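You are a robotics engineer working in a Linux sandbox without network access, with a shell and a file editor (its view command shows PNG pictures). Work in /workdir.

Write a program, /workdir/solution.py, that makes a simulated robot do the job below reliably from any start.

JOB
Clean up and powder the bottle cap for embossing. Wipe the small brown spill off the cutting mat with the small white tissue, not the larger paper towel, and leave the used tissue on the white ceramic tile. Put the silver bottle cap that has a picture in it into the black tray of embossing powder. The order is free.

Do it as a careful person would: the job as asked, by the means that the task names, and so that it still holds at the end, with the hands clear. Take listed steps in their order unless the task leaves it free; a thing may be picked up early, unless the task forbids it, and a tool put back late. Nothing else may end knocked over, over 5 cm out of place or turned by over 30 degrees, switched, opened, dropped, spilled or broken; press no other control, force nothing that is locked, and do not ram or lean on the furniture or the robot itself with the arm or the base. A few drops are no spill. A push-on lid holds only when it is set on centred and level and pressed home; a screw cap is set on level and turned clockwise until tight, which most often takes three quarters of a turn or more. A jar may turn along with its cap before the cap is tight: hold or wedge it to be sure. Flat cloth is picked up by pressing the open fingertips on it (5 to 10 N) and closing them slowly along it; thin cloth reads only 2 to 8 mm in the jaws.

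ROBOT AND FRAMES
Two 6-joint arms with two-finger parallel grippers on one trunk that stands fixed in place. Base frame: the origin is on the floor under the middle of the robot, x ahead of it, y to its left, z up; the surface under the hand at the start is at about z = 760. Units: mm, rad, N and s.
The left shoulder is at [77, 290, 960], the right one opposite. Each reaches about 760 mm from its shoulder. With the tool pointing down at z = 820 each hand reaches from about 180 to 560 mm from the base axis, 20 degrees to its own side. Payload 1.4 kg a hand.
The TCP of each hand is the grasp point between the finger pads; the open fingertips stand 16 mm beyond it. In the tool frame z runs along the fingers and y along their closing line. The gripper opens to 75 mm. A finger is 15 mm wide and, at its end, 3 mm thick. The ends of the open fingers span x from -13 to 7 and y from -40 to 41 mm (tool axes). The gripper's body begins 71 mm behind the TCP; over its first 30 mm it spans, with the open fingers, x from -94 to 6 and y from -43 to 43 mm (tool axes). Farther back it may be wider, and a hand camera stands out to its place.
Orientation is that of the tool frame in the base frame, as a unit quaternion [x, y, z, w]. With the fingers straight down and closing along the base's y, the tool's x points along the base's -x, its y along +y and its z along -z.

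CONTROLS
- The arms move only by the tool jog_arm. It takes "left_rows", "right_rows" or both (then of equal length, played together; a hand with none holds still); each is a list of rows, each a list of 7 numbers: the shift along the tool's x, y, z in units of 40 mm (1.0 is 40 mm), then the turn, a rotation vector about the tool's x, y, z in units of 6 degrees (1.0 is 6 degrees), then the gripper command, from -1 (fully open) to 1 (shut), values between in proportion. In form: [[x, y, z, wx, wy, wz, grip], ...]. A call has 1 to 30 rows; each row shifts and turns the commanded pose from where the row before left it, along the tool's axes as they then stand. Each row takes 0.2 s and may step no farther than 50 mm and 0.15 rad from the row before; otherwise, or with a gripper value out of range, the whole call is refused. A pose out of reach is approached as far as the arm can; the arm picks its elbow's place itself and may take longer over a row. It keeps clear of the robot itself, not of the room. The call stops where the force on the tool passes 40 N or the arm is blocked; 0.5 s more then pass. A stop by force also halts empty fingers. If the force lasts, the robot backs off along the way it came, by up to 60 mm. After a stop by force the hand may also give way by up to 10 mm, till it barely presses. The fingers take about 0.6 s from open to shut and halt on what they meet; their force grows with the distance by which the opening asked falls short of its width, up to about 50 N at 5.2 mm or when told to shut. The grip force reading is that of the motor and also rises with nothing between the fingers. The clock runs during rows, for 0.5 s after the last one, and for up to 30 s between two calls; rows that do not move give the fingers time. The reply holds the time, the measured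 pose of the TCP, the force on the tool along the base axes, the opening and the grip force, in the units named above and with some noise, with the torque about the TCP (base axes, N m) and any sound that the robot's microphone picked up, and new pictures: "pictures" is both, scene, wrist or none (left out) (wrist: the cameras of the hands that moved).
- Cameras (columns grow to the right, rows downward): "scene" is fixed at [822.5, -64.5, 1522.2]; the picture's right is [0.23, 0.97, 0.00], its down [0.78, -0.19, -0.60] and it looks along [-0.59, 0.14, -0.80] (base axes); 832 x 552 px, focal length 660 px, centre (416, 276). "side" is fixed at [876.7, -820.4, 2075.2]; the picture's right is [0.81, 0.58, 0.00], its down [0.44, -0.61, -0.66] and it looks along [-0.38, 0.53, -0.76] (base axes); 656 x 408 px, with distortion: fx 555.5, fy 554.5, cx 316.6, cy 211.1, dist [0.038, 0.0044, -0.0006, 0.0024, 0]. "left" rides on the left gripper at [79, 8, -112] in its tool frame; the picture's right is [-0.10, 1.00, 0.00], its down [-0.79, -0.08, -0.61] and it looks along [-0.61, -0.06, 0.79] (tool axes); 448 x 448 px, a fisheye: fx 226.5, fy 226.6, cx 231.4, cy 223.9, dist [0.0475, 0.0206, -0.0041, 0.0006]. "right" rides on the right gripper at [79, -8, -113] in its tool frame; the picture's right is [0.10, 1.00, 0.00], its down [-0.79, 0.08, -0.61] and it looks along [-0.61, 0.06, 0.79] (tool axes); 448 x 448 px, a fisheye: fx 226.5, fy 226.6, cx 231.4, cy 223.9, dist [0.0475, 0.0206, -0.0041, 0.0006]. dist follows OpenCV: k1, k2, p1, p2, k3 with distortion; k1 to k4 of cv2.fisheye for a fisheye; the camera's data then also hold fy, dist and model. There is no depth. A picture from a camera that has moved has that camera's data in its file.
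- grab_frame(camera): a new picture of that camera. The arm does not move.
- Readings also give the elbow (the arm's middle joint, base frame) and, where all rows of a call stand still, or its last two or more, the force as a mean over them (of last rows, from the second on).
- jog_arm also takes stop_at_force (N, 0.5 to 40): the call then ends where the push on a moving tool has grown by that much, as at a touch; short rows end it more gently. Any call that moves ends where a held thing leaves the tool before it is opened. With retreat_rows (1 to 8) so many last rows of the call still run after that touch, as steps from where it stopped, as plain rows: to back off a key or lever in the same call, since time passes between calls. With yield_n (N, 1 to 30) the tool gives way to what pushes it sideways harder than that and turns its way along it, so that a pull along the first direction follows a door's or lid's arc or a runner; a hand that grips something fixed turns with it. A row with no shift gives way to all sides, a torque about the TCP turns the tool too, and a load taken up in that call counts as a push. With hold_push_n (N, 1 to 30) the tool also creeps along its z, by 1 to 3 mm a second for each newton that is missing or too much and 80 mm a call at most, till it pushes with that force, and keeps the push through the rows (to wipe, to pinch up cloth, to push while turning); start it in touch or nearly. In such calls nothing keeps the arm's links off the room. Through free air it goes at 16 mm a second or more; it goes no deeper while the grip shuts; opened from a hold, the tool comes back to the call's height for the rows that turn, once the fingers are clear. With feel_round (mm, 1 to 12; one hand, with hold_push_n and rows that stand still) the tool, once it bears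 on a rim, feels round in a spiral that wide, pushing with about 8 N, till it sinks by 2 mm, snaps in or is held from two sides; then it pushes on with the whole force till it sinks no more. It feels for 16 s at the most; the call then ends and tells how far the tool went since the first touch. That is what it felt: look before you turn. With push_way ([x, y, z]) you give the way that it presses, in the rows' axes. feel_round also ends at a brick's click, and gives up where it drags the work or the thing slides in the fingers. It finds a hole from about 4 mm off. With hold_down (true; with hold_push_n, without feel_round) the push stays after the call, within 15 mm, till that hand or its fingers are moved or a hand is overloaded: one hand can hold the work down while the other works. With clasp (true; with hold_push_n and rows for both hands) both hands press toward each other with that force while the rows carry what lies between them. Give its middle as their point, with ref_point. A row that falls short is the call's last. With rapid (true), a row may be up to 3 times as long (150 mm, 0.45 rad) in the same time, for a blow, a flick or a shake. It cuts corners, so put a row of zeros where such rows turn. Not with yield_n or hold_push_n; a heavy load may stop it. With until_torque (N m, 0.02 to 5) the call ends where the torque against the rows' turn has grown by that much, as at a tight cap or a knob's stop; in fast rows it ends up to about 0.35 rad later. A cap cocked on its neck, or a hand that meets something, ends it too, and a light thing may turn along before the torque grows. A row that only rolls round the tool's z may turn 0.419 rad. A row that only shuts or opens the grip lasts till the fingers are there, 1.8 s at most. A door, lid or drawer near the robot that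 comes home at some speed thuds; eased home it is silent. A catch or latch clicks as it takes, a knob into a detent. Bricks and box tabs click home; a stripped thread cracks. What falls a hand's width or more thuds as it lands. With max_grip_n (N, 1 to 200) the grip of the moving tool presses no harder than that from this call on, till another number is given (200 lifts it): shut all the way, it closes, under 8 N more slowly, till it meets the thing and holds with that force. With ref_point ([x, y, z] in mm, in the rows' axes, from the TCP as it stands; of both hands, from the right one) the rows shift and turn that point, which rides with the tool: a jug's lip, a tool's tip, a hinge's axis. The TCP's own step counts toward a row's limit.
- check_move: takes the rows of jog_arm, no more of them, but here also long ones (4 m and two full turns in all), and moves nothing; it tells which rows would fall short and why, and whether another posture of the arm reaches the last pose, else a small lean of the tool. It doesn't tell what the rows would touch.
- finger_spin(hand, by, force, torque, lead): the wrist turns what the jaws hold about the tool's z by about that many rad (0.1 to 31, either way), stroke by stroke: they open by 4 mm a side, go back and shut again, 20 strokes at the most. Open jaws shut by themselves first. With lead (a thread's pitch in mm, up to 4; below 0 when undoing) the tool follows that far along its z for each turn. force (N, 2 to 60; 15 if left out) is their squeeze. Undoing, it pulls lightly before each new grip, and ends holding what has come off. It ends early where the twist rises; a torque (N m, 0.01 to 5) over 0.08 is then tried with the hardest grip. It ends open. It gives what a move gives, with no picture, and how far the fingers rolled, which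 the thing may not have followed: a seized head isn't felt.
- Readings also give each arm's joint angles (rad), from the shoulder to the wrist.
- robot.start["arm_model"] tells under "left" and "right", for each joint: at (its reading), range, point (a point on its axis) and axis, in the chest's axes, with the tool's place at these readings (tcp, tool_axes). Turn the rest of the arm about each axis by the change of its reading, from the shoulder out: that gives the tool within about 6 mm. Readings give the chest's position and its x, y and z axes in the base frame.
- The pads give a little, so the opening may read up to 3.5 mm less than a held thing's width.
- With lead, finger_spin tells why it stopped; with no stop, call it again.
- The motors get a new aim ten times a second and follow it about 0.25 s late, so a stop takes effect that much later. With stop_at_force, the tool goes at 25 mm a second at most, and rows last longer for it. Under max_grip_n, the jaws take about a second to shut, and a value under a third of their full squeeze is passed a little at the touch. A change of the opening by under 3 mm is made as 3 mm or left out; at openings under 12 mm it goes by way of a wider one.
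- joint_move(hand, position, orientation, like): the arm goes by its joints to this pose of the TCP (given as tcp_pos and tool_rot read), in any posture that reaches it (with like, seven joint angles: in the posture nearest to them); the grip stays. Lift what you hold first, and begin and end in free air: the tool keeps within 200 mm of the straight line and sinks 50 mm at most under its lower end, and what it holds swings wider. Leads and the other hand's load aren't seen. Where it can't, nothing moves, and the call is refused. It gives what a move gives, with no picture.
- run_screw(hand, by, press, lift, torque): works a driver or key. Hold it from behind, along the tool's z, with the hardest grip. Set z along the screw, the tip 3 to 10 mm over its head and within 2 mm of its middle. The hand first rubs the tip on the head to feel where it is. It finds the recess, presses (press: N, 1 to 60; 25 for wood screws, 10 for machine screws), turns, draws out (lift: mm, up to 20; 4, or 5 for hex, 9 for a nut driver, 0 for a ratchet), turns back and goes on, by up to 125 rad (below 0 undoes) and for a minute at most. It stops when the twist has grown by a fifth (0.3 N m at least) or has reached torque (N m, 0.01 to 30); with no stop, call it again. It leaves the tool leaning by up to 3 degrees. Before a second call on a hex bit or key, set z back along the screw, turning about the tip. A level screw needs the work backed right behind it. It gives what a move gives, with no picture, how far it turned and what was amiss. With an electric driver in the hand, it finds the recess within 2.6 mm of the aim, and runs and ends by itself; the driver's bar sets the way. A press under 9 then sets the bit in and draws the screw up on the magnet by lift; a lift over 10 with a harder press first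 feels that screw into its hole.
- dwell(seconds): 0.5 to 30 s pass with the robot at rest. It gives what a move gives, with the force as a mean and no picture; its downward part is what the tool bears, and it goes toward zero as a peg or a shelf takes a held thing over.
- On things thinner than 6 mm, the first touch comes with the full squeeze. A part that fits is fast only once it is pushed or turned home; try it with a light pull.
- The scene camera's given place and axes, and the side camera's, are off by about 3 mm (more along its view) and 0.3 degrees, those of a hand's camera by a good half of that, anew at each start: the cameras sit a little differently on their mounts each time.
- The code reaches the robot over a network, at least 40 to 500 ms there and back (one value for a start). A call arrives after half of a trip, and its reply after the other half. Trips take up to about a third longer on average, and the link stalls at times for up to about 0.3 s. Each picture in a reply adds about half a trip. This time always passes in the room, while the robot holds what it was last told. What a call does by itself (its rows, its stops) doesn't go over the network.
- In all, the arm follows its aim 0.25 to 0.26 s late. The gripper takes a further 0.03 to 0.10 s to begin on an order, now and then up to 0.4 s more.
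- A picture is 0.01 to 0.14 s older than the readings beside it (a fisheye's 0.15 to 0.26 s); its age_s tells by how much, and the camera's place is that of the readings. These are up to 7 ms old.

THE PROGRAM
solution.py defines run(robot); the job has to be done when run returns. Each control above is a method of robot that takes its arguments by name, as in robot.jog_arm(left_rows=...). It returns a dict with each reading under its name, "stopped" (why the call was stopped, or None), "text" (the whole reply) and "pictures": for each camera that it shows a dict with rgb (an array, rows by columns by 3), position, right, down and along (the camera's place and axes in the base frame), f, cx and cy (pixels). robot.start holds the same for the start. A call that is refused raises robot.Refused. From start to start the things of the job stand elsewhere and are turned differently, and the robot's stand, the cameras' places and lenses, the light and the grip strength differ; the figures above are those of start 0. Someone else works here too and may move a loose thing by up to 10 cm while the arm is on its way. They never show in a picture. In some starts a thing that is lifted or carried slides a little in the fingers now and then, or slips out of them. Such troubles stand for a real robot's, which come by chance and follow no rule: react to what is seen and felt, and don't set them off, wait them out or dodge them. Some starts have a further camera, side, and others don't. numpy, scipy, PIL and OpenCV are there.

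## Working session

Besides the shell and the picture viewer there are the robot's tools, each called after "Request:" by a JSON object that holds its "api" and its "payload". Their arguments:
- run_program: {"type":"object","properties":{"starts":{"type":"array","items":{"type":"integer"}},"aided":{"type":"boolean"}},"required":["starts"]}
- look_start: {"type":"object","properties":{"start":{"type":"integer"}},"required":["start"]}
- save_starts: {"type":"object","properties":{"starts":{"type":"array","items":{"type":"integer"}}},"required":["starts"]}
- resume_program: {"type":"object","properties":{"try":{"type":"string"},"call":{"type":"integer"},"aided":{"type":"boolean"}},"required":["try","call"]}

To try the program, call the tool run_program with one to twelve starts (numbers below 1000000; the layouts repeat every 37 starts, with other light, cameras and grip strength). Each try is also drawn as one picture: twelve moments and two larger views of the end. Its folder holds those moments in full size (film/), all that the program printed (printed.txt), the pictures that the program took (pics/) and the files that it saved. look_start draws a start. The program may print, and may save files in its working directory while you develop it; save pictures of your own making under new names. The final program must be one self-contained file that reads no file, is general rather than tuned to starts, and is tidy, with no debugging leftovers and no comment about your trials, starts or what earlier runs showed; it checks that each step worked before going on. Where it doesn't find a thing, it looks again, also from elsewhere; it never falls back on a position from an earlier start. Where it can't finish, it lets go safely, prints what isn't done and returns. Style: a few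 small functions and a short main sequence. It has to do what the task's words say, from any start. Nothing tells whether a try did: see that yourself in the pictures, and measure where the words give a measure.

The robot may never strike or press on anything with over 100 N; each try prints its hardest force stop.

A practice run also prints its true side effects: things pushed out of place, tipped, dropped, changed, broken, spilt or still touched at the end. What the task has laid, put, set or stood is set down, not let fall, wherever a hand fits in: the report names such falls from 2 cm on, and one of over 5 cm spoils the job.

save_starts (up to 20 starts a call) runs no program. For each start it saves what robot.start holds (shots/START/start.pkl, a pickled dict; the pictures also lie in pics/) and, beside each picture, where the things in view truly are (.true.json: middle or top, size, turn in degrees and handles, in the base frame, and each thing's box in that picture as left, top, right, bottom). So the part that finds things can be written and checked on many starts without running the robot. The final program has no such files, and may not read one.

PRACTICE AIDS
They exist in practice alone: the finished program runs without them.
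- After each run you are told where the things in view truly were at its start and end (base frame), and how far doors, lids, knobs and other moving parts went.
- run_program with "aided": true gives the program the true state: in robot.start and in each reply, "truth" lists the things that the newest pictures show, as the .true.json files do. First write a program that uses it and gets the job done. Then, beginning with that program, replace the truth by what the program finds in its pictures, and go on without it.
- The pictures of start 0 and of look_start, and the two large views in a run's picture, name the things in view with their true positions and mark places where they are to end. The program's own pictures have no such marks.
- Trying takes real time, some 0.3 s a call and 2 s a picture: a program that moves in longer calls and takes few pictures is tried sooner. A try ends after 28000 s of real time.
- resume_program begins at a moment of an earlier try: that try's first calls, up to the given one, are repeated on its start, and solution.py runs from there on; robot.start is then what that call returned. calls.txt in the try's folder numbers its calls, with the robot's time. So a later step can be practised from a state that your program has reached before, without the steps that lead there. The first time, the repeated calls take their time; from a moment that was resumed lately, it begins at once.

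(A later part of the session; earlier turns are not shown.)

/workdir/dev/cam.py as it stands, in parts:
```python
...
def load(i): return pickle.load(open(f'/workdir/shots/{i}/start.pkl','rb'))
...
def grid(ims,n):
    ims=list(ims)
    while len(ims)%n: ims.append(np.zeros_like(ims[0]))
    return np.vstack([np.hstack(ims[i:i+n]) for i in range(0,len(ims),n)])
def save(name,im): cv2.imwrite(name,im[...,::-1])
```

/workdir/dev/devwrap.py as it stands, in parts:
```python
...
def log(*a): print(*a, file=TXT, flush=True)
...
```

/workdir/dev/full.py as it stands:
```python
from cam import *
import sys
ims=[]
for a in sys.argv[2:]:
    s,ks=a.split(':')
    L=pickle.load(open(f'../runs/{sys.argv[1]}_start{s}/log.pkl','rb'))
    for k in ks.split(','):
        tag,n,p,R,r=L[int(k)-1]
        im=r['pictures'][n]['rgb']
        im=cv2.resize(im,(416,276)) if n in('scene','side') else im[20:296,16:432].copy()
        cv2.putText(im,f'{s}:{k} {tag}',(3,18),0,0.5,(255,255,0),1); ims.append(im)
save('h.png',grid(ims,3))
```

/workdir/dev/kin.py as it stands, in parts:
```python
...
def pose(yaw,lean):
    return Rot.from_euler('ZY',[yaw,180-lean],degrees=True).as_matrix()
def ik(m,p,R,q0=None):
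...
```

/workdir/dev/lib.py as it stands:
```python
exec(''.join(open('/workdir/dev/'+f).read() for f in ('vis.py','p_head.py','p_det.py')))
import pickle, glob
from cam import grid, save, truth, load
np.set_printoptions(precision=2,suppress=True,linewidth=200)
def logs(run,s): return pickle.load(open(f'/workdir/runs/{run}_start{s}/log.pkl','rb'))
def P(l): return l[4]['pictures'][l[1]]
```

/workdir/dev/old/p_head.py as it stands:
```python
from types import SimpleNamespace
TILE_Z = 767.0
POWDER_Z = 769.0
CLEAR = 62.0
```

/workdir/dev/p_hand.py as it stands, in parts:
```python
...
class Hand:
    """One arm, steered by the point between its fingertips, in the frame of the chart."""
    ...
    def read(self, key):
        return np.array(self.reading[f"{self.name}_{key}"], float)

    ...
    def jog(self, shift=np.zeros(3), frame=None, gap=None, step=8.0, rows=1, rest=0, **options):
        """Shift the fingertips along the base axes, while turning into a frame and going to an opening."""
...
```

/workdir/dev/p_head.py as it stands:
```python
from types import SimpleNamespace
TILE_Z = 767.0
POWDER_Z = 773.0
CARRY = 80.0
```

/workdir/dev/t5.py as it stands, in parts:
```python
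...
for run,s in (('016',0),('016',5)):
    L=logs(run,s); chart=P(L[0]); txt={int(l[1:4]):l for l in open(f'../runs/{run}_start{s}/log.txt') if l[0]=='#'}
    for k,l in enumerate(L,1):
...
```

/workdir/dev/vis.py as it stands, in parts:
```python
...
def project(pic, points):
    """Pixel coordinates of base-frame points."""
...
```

```bash
cd /workdir/runs && cat > ../dev/ev.sh <<'E'
# events of a run
for d in /workdir/runs/$1_start*; do echo "== ${d##*/}: $(grep -hE '^(RES|TROUBLE|cream|red|Traceback)' $d/log.txt | cut -c1-70 | tr '\n' '|' | cut -c1-${2:-400})"; done
E
sh ../dev/ev.sh 017; grep -n -m1 -A42 "found tissue" 017_start25/log.txt | cut -c1-165 | tail -40
```

```text
== 017_start14: RES 13 163 625 0.261 [4.5 3.  0. ]|cream 889 [  3.4 -14.4]|red 0|red 0|red 107|
== 017_start25: RES 13 197 687 0.287 [1.8 2.4 0. ]|cream 352 [ 38.3 -36.1]|TROUBLE the tissue was not found|cream 288 [ 39.  -30.2]|TROUBLE the tissue was not found|cream 2559 [ 22.6 -22.8]|TROUBLE the tissue was not found|cream 273 [ 40.2 -34.5]|TROUBLE the tissue was not found|cream 222 [ 41.9 -30.3]|TROUBLE the tissue was not found|red 0|TROUBLE the cap is no longer where it was|red 0|TROUBLE the cap is not in
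== 017_start30: RES 13 216 590 0.366 [ 0.5 -2.2  0. ]|cream 602 [ 3.7 -2.9]|TROUBLE the right hand does not get where it is sent|cream 600 [ 3.6 -2.7]|TROUBLE the tissue was not found|cream 601 [ 3.8 -3.3]|TROUBLE the right hand does not get where it is sent|cream 732 [ 6.6 -4. ]|red 0|red 109|
19-#5  r clean_up/pick       look at [613.4 -36.4 828.4] [25.5 36.7 -0.1] match 0.85 0.52 err [-3.2  1.3  3.3] [-1.4  0.  -0.3]
20-found [-1.9  2.   0. ]
21-    r clean_up/pick       t=41 at [613.1 -37.  798. ] [25.5 35.1  0. ] off [-0.2  0.2  2. ] F [-1.3 -1.1  0.6] gap 23.8 0.0 
22-#6  r clean_up/pick       look at [612.6 -36.8 795.2] [25.6 35.1  0. ] match 0.83 0.55 err [-3.6  1.5  0.4] [-1.4  0.1 -0.2]
23-found [ 0.2 -0.2  1. ]
24-    r clean_up/pick       t=43 at [614.  -36.2 782.2] [25.5 35.   0.1] off [0.6 1.3 2.2] F [-2.8 -1.1  2.7] gap 23.8 0.0 
25-#7  r clean_up/pick       look at [614.3 -35.9 782.3] [25.4 35.   0.1] match 0.80 0.56 err [-3.4  1.7  0.5] [-1.5  0.1 -0.2]
26-    r clean_up/pick       t=44 at [613.5 -37.6 767.7] [25.4 35.1 -0.1] off [ 0.1 -0.1 -2.3] F [-6.9 -1.8  2.7] gap 23.8 0.0 
27-#8  r clean_up/pick       look at [613.6 -37.2 768.5] [25.4 35.3 -0. ] match 0.80 0.54 err [-3.3  2.1  1.3] [-1.4  0.  -0.2]
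28-    r clean_up/pick       t=45 at [614.3 -36.3 767.7] [25.5 35.5  0. ] off [0.8 1.1 1.7] F [2.9 1.5 1.6] gap 23.8 0.1 
29-    r pick/press          t=47 at [616.4 -35.3 766.5] [25.6 38.6 -0.1] off - F [5.2 2.4 5.3] gap 23.8 0.1 
30-#9  r clean_up/pick       look at [615.8 -35.6 766.1] [25.5 38.6 -0. ] match 0.75 0.54 err [-3.8  1.8  0.9] [-1.3  0.1 -0.3]
31-target [613.5 -37.4 762. ]
32-    r clean_up/pick       t=57 at [617.4 -35.6 766.1] [25.4 39.1  0. ] off - F [2.1 0.  3.2] gap 1.5 24.1 
33-    r pick/travel         t=60 at [601.2 -43.6 800.5] [25.3 33.4 -0. ] off [-16.3  -8.  -41.5] F [-1.8 -0.5 -2.7] gap 1.5 24.2 
34-    r pick/travel         t=61 at [620.9 -33.3 859.5] [25.6 35.1 -0. ] off [ 3.5  2.3 17.5] F [-8.4 -5.  -0.8] gap 1.5 24.4 
35-    r pick/travel         t=62 at [611.2 -38.  825.7] [25.4 32.9  0. ] off [ -6.2  -2.5 -16.3] F [10.9  4.7 -1.1] gap 1.5 24.1 
36-    r pick/travel         t=63 at [615.5 -37.  843.2] [25.4 35.2 -0.1] off [2.  0.4 1.2] F [ 2.7  1.8 -0.8] gap 1.5 24.5 
37-#10 r clean_up/pick       look at [615.5 -37.  843.2] [25.4 35.2 -0.1] match 0.74 0.48 err [-3.8  1.8  0.9] [-1.3  0.1 -0.3]
38-    r measure/travel      t=65 at [527.2  -3.3 847.6] [32.5 22.2 -0.1] off [ 2.5 -2.4  0.6] F [ 5.9  4.2 -0.7] gap 1.5 23.8 
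39-#11 r wipe/measure        look at [529.   -5.1 846.3] [32.5 22.3 -0.5] match 0.89 0.69 err [-2.2  0.1 -0.4] [-1.6 -0.2 -0.3]
40-    r clean_up/wipe       t=68 at [500.2 -15.7 794.2] [32.9 20.2 -0.3] off [1.6 1.6 2.2] F [ 5.3  3.9 -0.2] gap 1.5 25.1 
41-#12 r clean_up/wipe       look at [501.1 -16.3 795.2] [33.  20.3 -0.3] match 0.83 0.69 err [-1.3 -0.6  0.6] [-1.5 -0.3 -0.3]
42-    r clean_up/wipe       t=69 at [503.2 -14.2 787.1] [33.  21.4 -0. ] off [ 4.6  3.  14.1] F [-0.6  0.   1.2] gap 1.5 24.4 
43-    r clean_up/wipe       t=70 at [497.8 -16.6 772.5] [33.  20.3  0.2] off [-0.8  0.7 -0.5] F [1.3 0.5 2.1] gap 1.5 24.0 
44-    r clean_up/wipe       t=71 at [497.2 -17.7 766.5] [32.6 19.8  0.3] off [-1.5 -0.5  0.5] F [-3.  -1.4  3. ] gap 1.5 24.8 
45-    r clean_up/wipe       t=94 at [490.2  -6.4 766.7] [32.2 19.9 -0.9] off - F [ 0.3 -1.8  1.3] gap 1.5 24.3 
46-    r clean_up/wipe       t=96 at [505.7 -28.9 766.1] [32.6 20.1  0.8] off - F [-2.6 -0.3  2. ] gap 1.5 24.1 
47-    r clean_up/wipe       t=99 at [490.3  -3.2 766.7] [32.3 20.4 -0.4] off - F [-1.7 -2.9  1.4] gap 1.5 24.2 
48-    r clean_up/wipe       t=102 at [505.6 -26.2 766.2] [32.8 20.4  1.2] off - F [-2.1  0.1  1.7] gap 1.5 24.5 
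49-    r clean_up/wipe       t=104 at [502.9 -21.6 766.5] [32.3 20.4 -0.4] off - F [-0.1 -1.1  2.6] gap 1.5 24.7 
50-    r measure/travel      t=106 at [495.6 -22.3 819.4] [32.4 18.1 -0.4] off [ -7.3  -0.7 -22.6] F [ 0.7 -0.7 -2.8] gap 1.5 23.9 
51-    r measure/travel      t=107 at [506.3 -17.6 859.1] [32.3 19.9 -0.2] off [ 3.4  4.  17.1] F [-6.8 -4.  -1.4] gap 1.5 24.4 
52-    r measure/travel      t=108 at [499.2 -22.3 833. ] [32.3 18.4 -0.2] off [-3.7 -0.7 -9. ] F [4.2 3.3 0.1] gap 1.5 24.0 
53-    r measure/travel      t=109 at [528.5  -0.4 856.4] [32.7 22.8  0.2] off [3.8 0.5 9.4] F [-9.6 -6.7 -2.2] gap 1.5 24.2 
54-#13 r wipe/measure        look at [527.9   1.1 857. ] [32.7 22.9  0.2] match 0.88 0.68 err [-2.   0.9  1.2] [-1.5 -0.5 -0.3]
55-RES 13 197 687 0.287 [1.8 2.4 0. ]
56-    r put/travel          t=113 at [347.3 -96.1 838.2] [35.4 18.9  0.2] off [-1.2 -1.1 -3.8] F [ 6.1  2.6 -0.9] gap 1.5 24.9 
57-#14 r clean_up/put        look at [347.3 -96.1 838.2] [35.4 18.9  0.2] match 0.46 0.78 err [-2.   0.9  1.2] [-1.5 -0.5 -0.3]
58-found tile [-1. -2.  0.]
```

View /workdir/runs/017_start25/film.png

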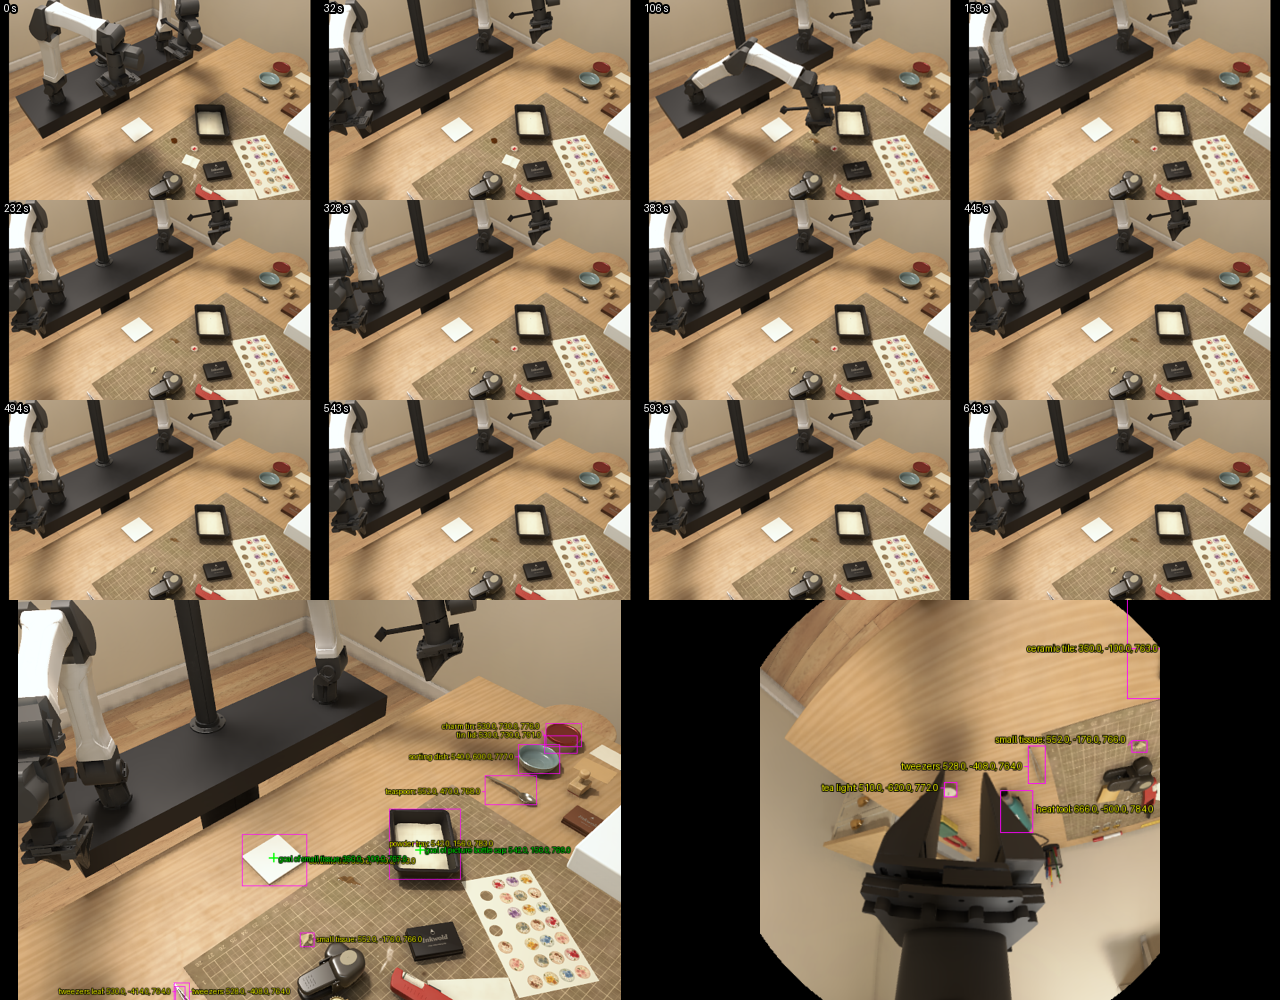

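```bash
cd /workdir/runs && sed -n 59,75p 017_start25/log.txt | cut -c1-150; echo ...; grep -n -m1 -B22 -A3 "cap is not in the fing" 017_start25/log.txt | cut -c1-165;  grep -n -m1 -B9 "cap is no longer" 017_start25/log.txt | cut -c1-150
```

```text
    r put/set_down        t=114 at [347.7 -95.6 822.1] [35.4 21.2 -0.1] off [0.2 1.4 5.1] F [-0.6 -0.2  3. ] gap 1.5 24.4 
    r put/set_down        t=116 at [347.7 -96.  788.8] [35.2 20.2 -0.1] off [0.2 1.  1.8] F [ 0.1 -1.1  3.7] gap 1.5 24.1 
    r put/set_down        t=117 at [348.6 -96.1 774.4] [35.1 20.2  0.1] off [ 1.1  0.9 -0.6] F [-3.7 -1.   1.7] gap 1.5 24.4 
    r put/set_down        t=118 at [347.7 -96.7 770. ] [35.3 19.8  0.1] off [0.2 0.3 1. ] F [0.3 0.3 5.1] gap 1.5 24.3 
#15 r put/set_down        look at [347.7 -96.7 770. ] [35.3 19.8  0.1] match 0.43 0.72 err [-2.   0.9  1.2] [-1.5 -0.5 -0.3]
    r put/set_down        t=120 at [348.4 -95.7 770.1] [35.4 20.   0.2] off - F [-0.2 -0.1  2.5] gap 28.0 0.0 
#16 r put/set_down        look at [348.4 -95.7 770.1] [35.4 20.   0.2] match 0.43 0.69 err [-2.   0.9  1.2] [-1.5 -0.5 -0.3]
    r set_down/travel     t=123 at [ 342.7 -100.2  829.4] [35.4 18.3  0.1] off [ -5.7  -4.5 -12.6] F [-0.4  0.5 -3.7] gap 28.0 0.0 
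    r set_down/travel     t=124 at [349.2 -95.1 842.7] [35.5 18.6  0.1] off [0.7 0.6 0.7] F [ 0.5 -1.  -1.9] gap 28.0 0.0 
    r set_down/travel     t=124 at [348.9 -95.5 844.4] [35.4 19.9  0.1] off [1.4 1.5 2.4] F [ 4.3  2.2 -1.5] gap 28.0 0.1 
    r park/travel         t=128 at [ 278.4 -448.9  962.4] [-34.5  20.9   0.4] off [-1.6  1.1  0.4] F [-2.   2.2 -2.7] gap 28.0 0.0 
guess tile [ 348. -102.  767.]
    r locate/travel       t=132 at [ 319.2 -122.3  884.6] [34.1 19.7  0.5] off [-4.1 -3.3  2.6] F [ 0.  -0.6  1. ] gap 28.0 0.1 
#17 r clean_up/locate     look at [ 319.2 -122.3  884.6] [34.1 19.7  0.5] match 0.46 0.75 err [-2.   0.9  1.2] [-1.5 -0.5 -0.3]
found tile [349. -97. 767.]
cream 352 [ 38.3 -36.1]
    r park/travel         t=136 at [ 286.3 -446.6  959.2] [-33.3  20.5   0.2] off [ 6.3  3.4 -2.8] F [-4.5  3.9 -3.7] gap 28.0 0.0 
...
263-    l pick/travel         t=418 at [596.4  -2.5 851.7] [-29.1  35.9   0. ] off [ 5.4 -2.5  9.7] F [ 3.1 -2.4  1.2] gap 46.0 0.0 
264-    l powder_ca/pick      t=420 at [589.8  -1.  817.7] [-29.8  34.4  -0.2] off [-1.2 -1.   0.7] F [ 3.8 -2.9  0.6] gap 46.0 0.1 
265-#57 l powder_ca/pick      look at [589.8  -1.  817.7] [-29.8  34.4  -0.2] match 0.52 0.38 err [ 0.7  5.9 -2.3] [-2.7  2.5  1.1]
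266-found [-7.  4.  0.]
267-    l powder_ca/pick      t=422 at [584.    3.  800.1] [-29.6  33.   -0.1] off [ 0.  -1.   4.1] F [-10.6   7.5  -0.4] gap 46.0 0.0 
268-#58 l powder_ca/pick      look at [584.    3.  800.1] [-29.6  33.   -0.1] match 0.51 0.40 err [ 0.7  5.9 -2.3] [-2.7  2.5  1.1]
269-found [0. 1. 2.]
270-    l powder_ca/pick      t=423 at [585.9   3.5 786.1] [-29.5  33.1  -0.1] off [ 1.9 -1.5  6.1] F [ 1.2 -0.7  1.2] gap 46.0 0.1 
271-#59 l powder_ca/pick      look at [585.9   3.5 786.1] [-29.5  33.1  -0.1] match 0.55 0.38 err [ 0.7  5.9 -2.3] [-2.7  2.5  1.1]
272-    l powder_ca/pick      t=424 at [583.8   5.1 770.6] [-29.5  32.6  -0.1] off [-0.2  0.1  0.6] F [ 0.5 -1.3  2.2] gap 46.0 0.0 
273-#60 l powder_ca/pick      look at [583.8   5.1 770.6] [-29.5  32.6  -0.1] match 0.60 0.32 err [ 0.7  5.9 -2.3] [-2.7  2.5  1.1]
274-    l powder_ca/pick      t=426 at [583.7   4.6 767.7] [-29.6  32.6  -0. ] off [-0.3 -0.4  1.7] F [ 3.8 -2.4  3.5] gap 46.0 0.0 
275-    l pick/press          t=427 at [582.7   4.6 767.1] [-29.4  34.8  -0.2] off - F [ 3.5 -1.4  7.1] gap 46.0 0.0 
276-#61 l powder_ca/pick      look at [582.7   4.6 767.1] [-29.4  34.8  -0.2] match 0.65 0.29 err [ 0.7  5.9 -2.3] [-2.7  2.5  1.1]
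277-target [584.   5. 762.]
278-    l powder_ca/pick      t=431 at [581.3   1.2 766.7] [-29.6  35.   -0.8] off - F [-0.9  0.   6.4] gap 30.5 16.9 
279-    l pick/travel         t=433 at [570.9  10.2 799. ] [-29.5  30.6  -0. ] off [-10.4   9.  -43. ] F [-0.1  0.9 -2.6] gap 30.5 17.3 
280-    l pick/travel         t=435 at [586.    0.7 860.3] [-29.4  32.3   0.1] off [ 4.6 -0.6 18.3] F [-12.2   7.7  -1.5] gap 30.5 17.1 
281-    l pick/travel         t=436 at [577.9   4.5 827.1] [-29.5  30.4   0.2] off [ -3.4   3.2 -14.9] F [12.5 -7.1 -0.2] gap 30.5 16.8 
282-    l pick/travel         t=437 at [582.3   3.5 838.4] [-29.4  31.9   0.1] off [-1.7 -1.5 -3.6] F [ 6.4 -4.1 -0.8] gap 30.5 16.7 
283-#62 l powder_ca/pick      look at [582.3   3.5 838.4] [-29.4  31.9   0.1] match 0.55 0.39 err [ 0.7  5.9 -2.3] [-2.7  2.5  1.1]
284-    l put/travel          t=440 at [559.5  79.8 843.2] [-23.2  26.7  -0.5] off [ 23.3 -72.9   1.2] F [-0.6  0.1  0.3] gap 0.0 31.5 stopped in row 6 (left hand): 
285:TROUBLE the cap is not in the fingers
286-    l park/travel         t=445 at [276.7 445.9 958.3] [34.2 19.2 -0.1] off [-3.3 -4.1 -3.7] F [ 0.9 -0.2 -3.2] gap 0.0 31.2 
287-guess tray [542.  154.4 786. ]
288-    l locate/travel       t=449 at [520.1 170.9 890.8] [-16.1  21.3   0.8] off [6.8 7.8 8.8] F [-7.1  1.9 -2.2] gap 0.0 31.6 
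239-    l locate/travel       t=389 at [558.1  30.6 892.7] [-28.   25.4  -0.2] off [ 3.5 -0.7 10.7] F [-7.6  4.2 -1. ] gap 75.0 0.1 
240-#53 l pick/locate         look at [558.1  30.6 892.7] [-28.   25.4  -0.2] match 0.25 0.41 err [ 0.7  5.9 -2.3] [-2.7  2.5  1.1]
241-found cap [601.  -7. 764.]
242-    l pick/travel         t=390 at [595.3  -6.5 822. ] [-29.8  34.9  -0.2] off [ -5.7   0.5 -20. ] F [ 6.  -2.3  0.3] gap 46.0 0.1 
243-    l pick/travel         t=391 at [598.2  -6.  843.1] [-29.8  36.9   0. ] off [-2.8  1.   1.1] F [-8.3  6.2 -1.2] gap 46.0 0.1 
244-    l powder_ca/pick      t=393 at [604.4  -8.4 831.5] [-29.7  38.5   0. ] off [ 3.4 -1.4 14.5] F [ 2.4 -1.7  1.2] gap 46.0 0.0 
245-    l powder_ca/pick      t=394 at [600.5  -7.9 820. ] [-29.6  37.4   0.1] off [-0.5 -0.9  3. ] F [-12.5   8.3   0.6] gap 46.0 0.0 
246-#54 l powder_ca/pick      look at [600.5  -7.9 820. ] [-29.6  37.4   0.1] match 0.48 0.38 err [ 0.7  5.9 -2.3] [-2.7  2.5  1.1]
247-found [-19.  14.   0.]
248:TROUBLE the cap is no longer where it was
```

```bash
cd /workdir/dev && grep "stopped in row" ../runs/017_start25/log.txt | cut -c120-400; grep "^#" ../runs/017_start25/log.txt | awk '$2=="l" || $1~/l$/' | cut -c1-5,25-140 | head -5; python full.py 017 25:10,14,15,16,17,61,62,63 30:15,16,17 14:17
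```

```text
ap 0.0 31.5 stopped in row 6 (left hand): the held thing left the tool; the commanded pose is now the measured one
#20 l  look at [495.9 148.3 887.4] [-20.1  18.7  -4.7] match 0.81 0.45 err [ 4.2 13.9 -9.3] [-3.6  3.5  0.9]
#22 l  look at [386.9 252.3 898.7] [-6.  20.7  1.2] match 0.67 0.68 err [ 0.2  4.5 -2.8] [-2.5  2.5  0.9]
#23 l  look at [578.7  -0.3 885.1] [-30.3  31.9  -0.4] match 0.23 0.37 err [ 0.2  4.5 -2.8] [-2.5  2.5  0.9]
#27 l  look at [488.6 133.9 899.7] [-20.8  21.1   0.5] match 0.55 0.37 err [ 0.2  4.5 -2.8] [-2.5  2.5  0.9]
#29 l  look at [402.  266.1 898.5] [-6.  20.5  0. ] match 0.69 0.66 err [ 1.2  7.  -2.5] [-3.2  2.4  0.8]
```

View /workdir/dev/h.png

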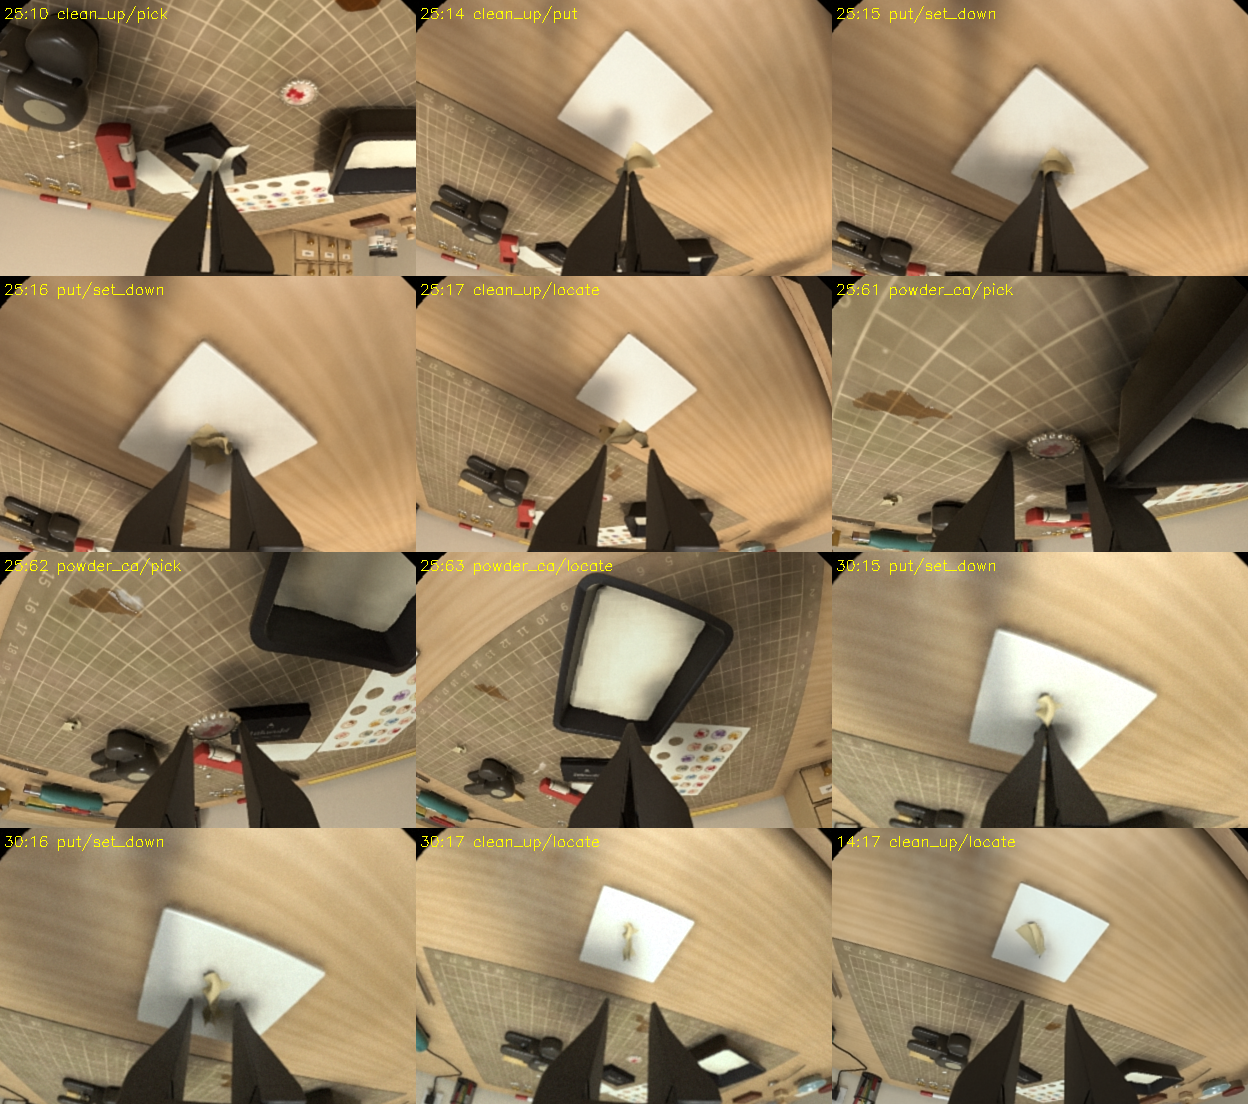

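```bash
cd /workdir/dev && ls ../runs/017_start25/film | tr '\n' ' '; python - <<'E'
from cam import *
import glob
a=cv2.imread(sorted(glob.glob('../runs/017_start25/film/*'))[-1])[...,::-1]; print(a.shape)
L=pickle.load(open('../runs/017_start25/log.pkl','rb'))
ims=[cv2.resize(a[0:200,a.shape[1]-330:a.shape[1]-30],(672,448),interpolation=cv2.INTER_CUBIC)]
for k in (62,63): ims.append(L[k-1][4]['pictures']['left']['rgb'])
save('h.png',np.clip(np.hstack(ims)*1.4,0,255).astype(np.uint8))
E
```

```text
00_0s.png 01_32s.png 02_106s.png 03_159s.png 04_232s.png 05_328s.png 06_383s.png 07_445s.png 08_494s.png 09_543s.png 10_593s.png 11_643s.png (400, 640, 3)
```

View /workdir/dev/h.png

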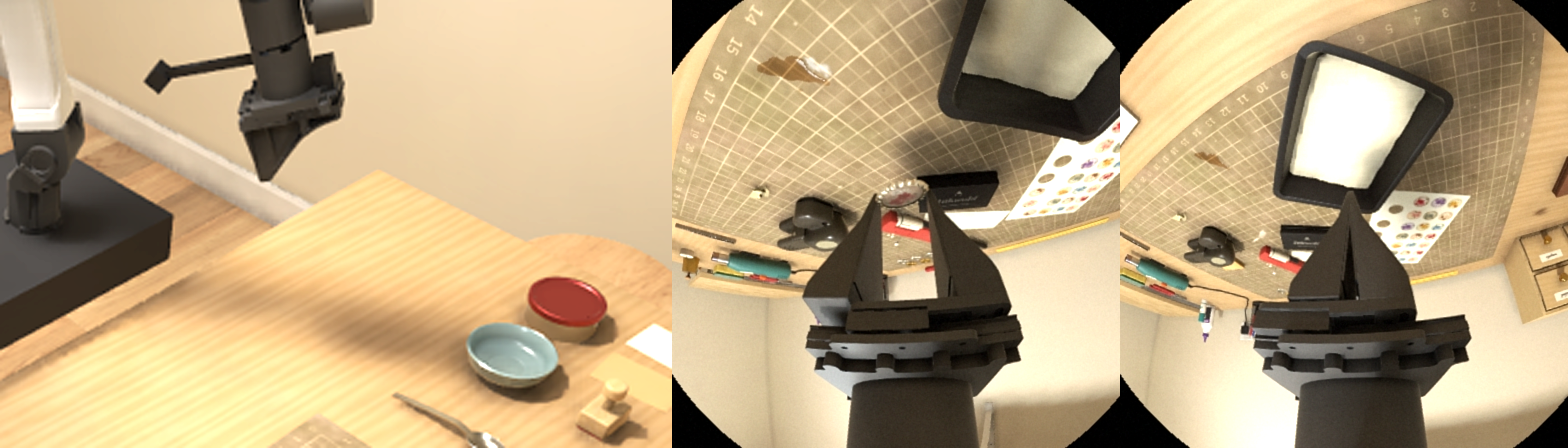

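```bash
cd /workdir/dev && grep -n " 44[0-9]\.\| 43[89]\." ../runs/017_start25/calls.txt | head; cat > x3.py <<'E'

def run(robot):
    l, r = [Hand(robot, name) for name in ("left", "right")]
    def tell(rep):
        print([(t.get('name'), t.get('centre')) if isinstance(t, dict) else t for t in (rep['truth'] if isinstance(rep['truth'], list) else rep['truth'].items()) if 'cap' in str(t)[:60]])
    for c in ('scene', 'side', 'left', 'right'):
        try: tell(robot.grab_frame(camera=c))
        except Exception as e: print(c, repr(e)[:80])
    l.gap = 0; l.jog(gap=75, rows=4, rest=3); print(l.reading['text'][-200:])
    for c in ('scene', 'left'): tell(robot.grab_frame(camera=c))
E
cat vis.py p_head.py p_det.py p_hand.py x3.py > ../solution.py
```

```text
224:224 440.0 s jog_arm
225:225 444.6 s jog_arm
226:226 444.6 s grab_frame
227:227 449.1 s jog_arm
228:228 449.9 s jog_arm
```

Request:
{"api": "resume_program", "payload": {"try": "017_start25", "call": 224, "aided": true}}

```text
start 25: the program ran to its end; ended at 443 s after 7 calls; force stops 0; side effects: cap is still touched; picture: runs/018_start25/film.png
truly, at the start (base frame, mm): small tissue middle [615.0, -39.0, 763.0], its own corners [[579.0, -29.0, 762.0], [596.0, -71.0, 762.0], [651.0, -49.0, 762.0], [635.0, -7.0, 762.0]], 100% lying open; ceramic tile top [350.0, -100.0, 767.0], turned -93.0 degrees; picture bottle cap middle [583.0, 15.0, 764.0], turned -45.0 degrees; powder tray middle [542.0, 156.0, 783.0], turned 137.0 degrees; ceramic tile middle [350.0, -100.0, 763.0], turned -90.0 degrees; punch lever middle [638.0, -222.0, 797.0], turned to -0.0 degrees (shut 0.0, open 14.0); circle punch middle [633.0, -193.0, 787.0], turned 78.0 degrees; tweezers middle [528.0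, -408.0, 764.0], turned 0.0 degrees; tweezers leaf middle [530.0, -414.0, 764.0], turned to -0.0 degrees (shut 0.0, open 5.0)
truly, at the end (base frame, mm): small tissue middle [552.0, -176.0, 766.0], its own corners [[555.0, -160.0, 767.0], [541.0, -183.0, 774.0], [558.0, -185.0, 762.0], [551.0, -163.0, 762.0]], 20% lying open; ceramic tile top [350.0, -100.0, 767.0], turned -93.0 degrees; powder tray middle [542.0, 156.0, 783.0], turned 137.0 degrees; ink pad lid middle [712.0, 2.0, 775.0], turned 59.0 degrees; embossing ink pad middle [712.0, 2.0, 768.0], turned 59.0 degrees; cutting mat middle [751.0, 0.0, 761.0], turned -90.0 degrees; picture sheet middle [805.0, 163.0, 762.0], its own corners [[728.0, 293.0, 762.0], [653.0, 157.0, 762.0], [881.0, 32.0, 762.0], [956.0, 168.0, 762.0]], 100% lying open; lighter safety switch middle [778.0, -73.0, 772.0], slid to 0.0 (shut 0.0, open 5.0); circle punch middle [633.0, -193.0, 787.0], turned 78.0 degrees; ceramic tile middle [350.0, -100.0, 763.0], turned -90.0 degrees; paper towel middle [829.0, -30.0, 762.0], its own corners [[846.0, 50.0, 762.0], [754.0, -64.0, 762.0], [812.0, -110.0, 762.0], [903.0, 4.0, 762.0]], 100% lying open; tweezers middle [528.0, -408.0, 764.0], turned 0.0 degrees; utility lighter middle [852.0, -78.0, 772.0], turned -90.0 degrees; punch lever middle [638.0, -222.0, 797.0], turned to -0.0 degrees (shut 0.0, open 14.0); tweezers leaf middle [530.0, -414.0, 764.0], turned to -0.0 degrees (shut 0.0, open 5.0); lighter trigger middle [823.0, -84.0, 773.0], slid to -0.0 (shut 0.0, open 8.0)
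truly, parts that move: punch lever turns from 0 (shut) to 14 (open) degrees: -0 at the start, -0 to -0 on the way, -0 at the end; tweezers leaf turns from 0 (shut) to 5 (open) degrees: -0 at the start, -0 to -0 on the way, -0 at the end; heat tool switch slides from 0 (shut) to 12 (open) mm: 0 at the start, 0 to 0 on the way, 0 at the end; lighter safety switch slides from 0 (shut) to 5 (open) mm: 0 at the start, 0 to 0 on the way, 0 at the end; lighter trigger slides from 0 (shut) to 8 (open) mm: -0 at the start, -0 to -0 on the way, -0 at the end
[('picture bottle cap', [67.0, 70.0, 163.0])]
[('picture bottle cap', [57.0, 72.0, 155.0])]
[]
[]
]
right_elbow: [45.1, -290.0, 1221.0]
left joints allow a turn about the tool's z of: [2.094, -2.094]
chest position: [-0.0, 0.0, 960.0]
chest axes: [[1.0, 0.0, 0.0], [0.0, 1.0, 0.0], [0.0, 0.0, 1.0]]
[]
[]
```

```bash
cd /workdir/dev && cat kin.py | head -50; python - <<'E'
import re,glob,numpy as np
rows=[]
for f in glob.glob('/workdir/runs/017*/log.txt'):
    prev=None;last=None
    for l in open(f):
        m=re.match(r'    ([lr]) (\S+)\s+t=\d+ at \[(.*?)\] \[.*?\] off \[(.*?)\]',l)
        if not m:
            if l.startswith('    '): prev=None
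            continue
        at=np.array(m[3].split(),float); off=np.array(m[4].split(),float); goal=at-off
        if prev is not None and prev[0]==m[1]:
            c=goal-prev[1]; got=at-prev[1]
            if np.hypot(*c[:2])<12 and last is not None: rows.append((c[2],got[2],last))
            last=c[2]
        else: last=None
        prev=(m[1],at)
r=np.array(rows)
for name,sel in (('same',r[:,0]*r[:,2]>0),('reverse',r[:,0]*r[:,2]<0)):
    for lo,hi in ((-60,-25),(-25,-12),(-12,-6),(-6,0),(0,6),(6,12),(12,25),(25,90)):
        k=sel&(r[:,0]>lo)&(r[:,0]<=hi)
        if k.sum(): print(name,lo,hi,k.sum(),'err',np.round(np.sort(r[k,1]-r[k,0]),0).astype(int)[:16])
E
```

```text
import numpy as np
from scipy.spatial.transform import Rotation as Rot
from scipy.optimize import least_squares
def fk(m,q,chest=np.array([0,0,960.])):
    R=np.eye(3); t=np.zeros(3)
    for a,p,q0,qi in zip(m['axis'],m['point'],m['at'],q):
        Ri=Rot.from_rotvec(np.array(a)*(qi-q0)).as_matrix(); p=np.array(p)
        t=t+R@(p-Ri@p); R=R@Ri
    return R@np.array(m['tcp'])+t+chest, R@np.array(m['tool_axes']).T
def pose(yaw,lean):
    return Rot.from_euler('ZY',[yaw,180-lean],degrees=True).as_matrix()
def ik(m,p,R,q0=None):
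    idx=[0,1,3,4,5,6]; rg=np.array(m['range'])[idx]
    q=np.array(m['at'] if q0 is None else q0,float)
    def f(x):
        q[idx]=x; pp,RR=fk(m,q)
        return np.r_[pp-p,200*Rot.from_matrix(RR@R.T).as_rotvec()]
    r=least_squares(f,np.clip(q[idx],rg[:,0]+.01,rg[:,1]-.01),bounds=(rg[:,0],rg[:,1]))
    q[idx]=r.x
    return q.copy(),np.linalg.norm(r.fun)
if __name__=='__main__':
    from cam import *
    M=load(0)['arm_model']
    print(pose(0,30).round(2))
    for hand,p,yaws in (('right',(565,-39,778),(22,)),('right',(615,-39,778),(22,)),('right',(565,-139,778),(22,112,-68)),('left',(565,-39,778),(-68,)),('left',(615,-139,778),(-68,)),('left',(565,-139,778),(-68,)),('left',(618,-24,778),(-30,)),('left',(597,-179,778),(-42,)),('left',(530,77,785),(-25,)),('right',(530,77,785),(38,)),('right',(530,200,785),(46,)),('right',(300,-100,785),(22,)),('right',(450,-20,785),(22,))):
        for yaw in yaws:
            for lean in (0,10,20,30,40,50,60):
                q,e=ik(M[hand],np.array(p,float),pose(yaw,lean))
                if e<1: print(hand,p,yaw,lean,q.round(2))
same -60 -25 11 err [-3 -2  0  1  1  1  2  2  3  4 13]
same -25 -12 35 err [-15 -12 -11 -11  -5  -3  -3  -2  -2  -2  -2  -1  -1  -1   0   0]
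same -12 -6 18 err [-14  -4  -3  -1  -1  -1   0   0   0   0   0   0   1   1   2   2]
same -6 0 9 err [-2 -1  0  0  1  1  2  2  2]
same 0 6 3 err [-6 -3  0]
reverse -60 -25 3 err [ 1  2 14]
reverse -25 -12 10 err [-18 -18 -17 -16 -15 -12  -9  -4  -2  -2]
reverse -6 0 6 err [0 1 1 2 3 4]
reverse 0 6 6 err [-7 -6 -5 -3 -1  5]
reverse 6 12 4 err [-7 -6  0  1]
reverse 12 25 10 err [-16  -8  -7  -4  -2   0   1   1   2   3]
```

```bash
cd /workdir/dev && python - <<'E'
from kin import *
from cam import load
M=load(0)['arm_model']['right']; base=np.array(M['point'][0])+[0,0,960]
print(np.round(M['range'],2).tolist()); print(np.round(M['point'],0).tolist(), M['tcp'])
for lean in (0,5,10,15,20,25,30,35):
    out=[]
    for z in (762,800,845,885):
        q=None;best=None
        for d in range(400,720,5):
            R=pose(25,lean); tip=np.array([base[0]+d*np.cos(np.radians(25)),base[1]+d*np.sin(np.radians(25)),z])
            q,e=ik(M,tip-R@[6,0,16],R,q)
            if e<0.5: best=(d,q[[1,3,4]].round(2).tolist())
            elif best: break
        out.append(best)
    print(lean,[b and b[0] for b in out],out[0])
E
```

```text
[[-2.58, 3.02], [-1.54, 2.06], [0.0, 0.0], [0.03, 3.05], [-1.54, 1.54], [0.03, 3.11], [-2.06, 2.06]]
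[[60.0, -300.0, -41.0], [78.0, -290.0, 0.0], [78.0, -290.0, 0.0], [125.0, -264.0, 258.0], [345.0, -142.0, 276.0], [380.0, -123.0, 202.0], [345.0, -142.0, 166.0]] [300.7, -141.4, 35.4]
0 [480, 475, 465, 445] (480, [1.35, 0.45, 1.34])
5 [505, 495, 485, 470] (505, [1.44, 0.27, 1.35])
10 [525, 520, 510, 495] (525, [1.35, 0.44, 1.18])
15 [550, 545, 530, 520] (550, [1.41, 0.32, 1.15])
20 [570, 565, 555, 540] (570, [1.34, 0.47, 0.98])
25 [595, 590, 580, 565] (595, [1.4, 0.38, 0.93])
30 [615, 610, 600, 590] (615, [1.36, 0.48, 0.78])
35 [640, 635, 625, 615] (640, [1.44, 0.34, 0.75])
```

```bash
cd /workdir/runs && for s in 14 30; do grep -B1 -A1 "^target" 017_start$s/log.txt | grep -v "^--" | cut -c1-5,25-135; done; grep -B5 -m1 "does not get" 017_start30/log.txt | cut -c1-140; cd ../dev; python - <<'E'
from lib import *
ims=[]
for run,s,ks in (('017',25,[61]),('016',0,[28,29,30]),('016',5,[28,30,41,43]),('017',14,None),('017',30,None)):
    L=logs(run,s)
    if ks is None:
        t=open(f'../runs/{run}_start{s}/log.txt').read().split('\n'); ks=[]
        for i,l in enumerate(t):
            if l.startswith('target') and 'powder' in t[i-1]: k=int(t[i-1][1:4]); ks+=[k,k+1]
    for k in ks:
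        l=L[k-1]; pic=P(l); u,v=project(pic,l[2]); im=cv2.resize(pic['rgb'][135:225,155:295],None,fx=2.2,fy=2.2,interpolation=cv2.INTER_CUBIC)
        im=np.clip(im*1.5,0,255).astype(np.uint8)
        g=23 if l[2][2]<780 else 15
        for sg in(-1,1):
            u,v=project(pic,l[2]+sg*g*l[3][:,1]); cv2.circle(im,(int((u-155+.5)*2.2),int((v-135+.5)*2.2)),2,(0,255,0),-1)
        cv2.putText(im,f'{s}:{k}',(3,14),0,0.5,(255,255,0),1); ims.append(im)
save('h.png',grid(ims,4))
E
```

```text
#9  r  look at [ 620.3 -127.8  762.2] [17.  31.5 -0.1] match 0.77 0.59 err [ 6.7  9.3 -6.8] [1.1 3.3 0.3]
targe62. ]
    r  t=56 at [ 623.8 -126.6  762.3] [16.8 32.3 -0.1] off - F [-2.7  0.3  5.3] gap 1.6 22.5 
#24 r  look at [ 603.4 -167.2  761.2] [13.8 25.2  0. ] match 0.79 0.52 err [ 7.   9.2 -4.8] [ 1.4  3.2 -0.2]
targe.]
    r  t=164 at [ 603.9 -165.1  761.5] [13.7 25.8  0.1] off - F [-3.7 -1.2  7.3] gap 32.0 16.5 
#35 l  look at [483.7 -20.9 763.5] [-37.2  20.   -0.2] match 0.74 0.47 err [11.7 24.7 -7.8] [ 1.1  4.9 -0.7]
targe
    l  t=229 at [483.1 -22.4 763.4] [-37.4  20.4  -0.5] off - F [ 1.7 -2.   3.6] gap 31.0 15.9 
#9  r  look at [ 620.6 -144.1  764.8] [15.2 30.3  0.1] match 0.79 0.55 err [ 0.9 -8.8 -2.5] [0.4 1.7 0.6]
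targe.]
    r  t=49 at [ 621.5 -144.6  764.8] [15.1 30.6  0.1] off - F [-2.7 -0.4  2.9] gap 1.8 22.2 
#44 r  look at [622.5 -90.6 763.9] [20.2 35.   0.1] match 0.78 0.59 err [ 1.2 -9.6 -2.7] [0.1 1.7 0.8]
targe
    r  t=327 at [623.5 -90.2 763.9] [20.1 35.5  0.1] off - F [-0.9  0.   4.9] gap 32.0 15.7 
guess tissue [ 776.  -226.5  763. ]
    l park/travel         t=167 at [282.2 449.3 958.7] [34.  19.7  0.3] off [ 2.2 -0.7 -3.3] F [-0.3 -0.6 -1.7] gap 74.9 0.1 
    r locate/travel       t=172 at [ 721.7 -244.9  899.1] [ 2.9 45.2  0.6] off [-24.4 -15.4  17.1] F [-9.6 -1.  -1.4] gap 27.7 0.0  !right h
    r locate/travel       t=172 at [ 718.2 -244.2  882.8] [ 3.3 43.1  0.8] off [-27.9 -14.6   0.8] F [-3.  -1.2 -0.7] gap 27.7 0.1  !right h
    r locate/travel       t=173 at [ 720.6 -243.   885.2] [ 3.6 43.7  0.4] off [-25.6 -13.5   3.2] F [ 1.4  0.1 -0.5] gap 27.7 0.1  !right h
TROUBLE the right hand does not get where it is sent
```

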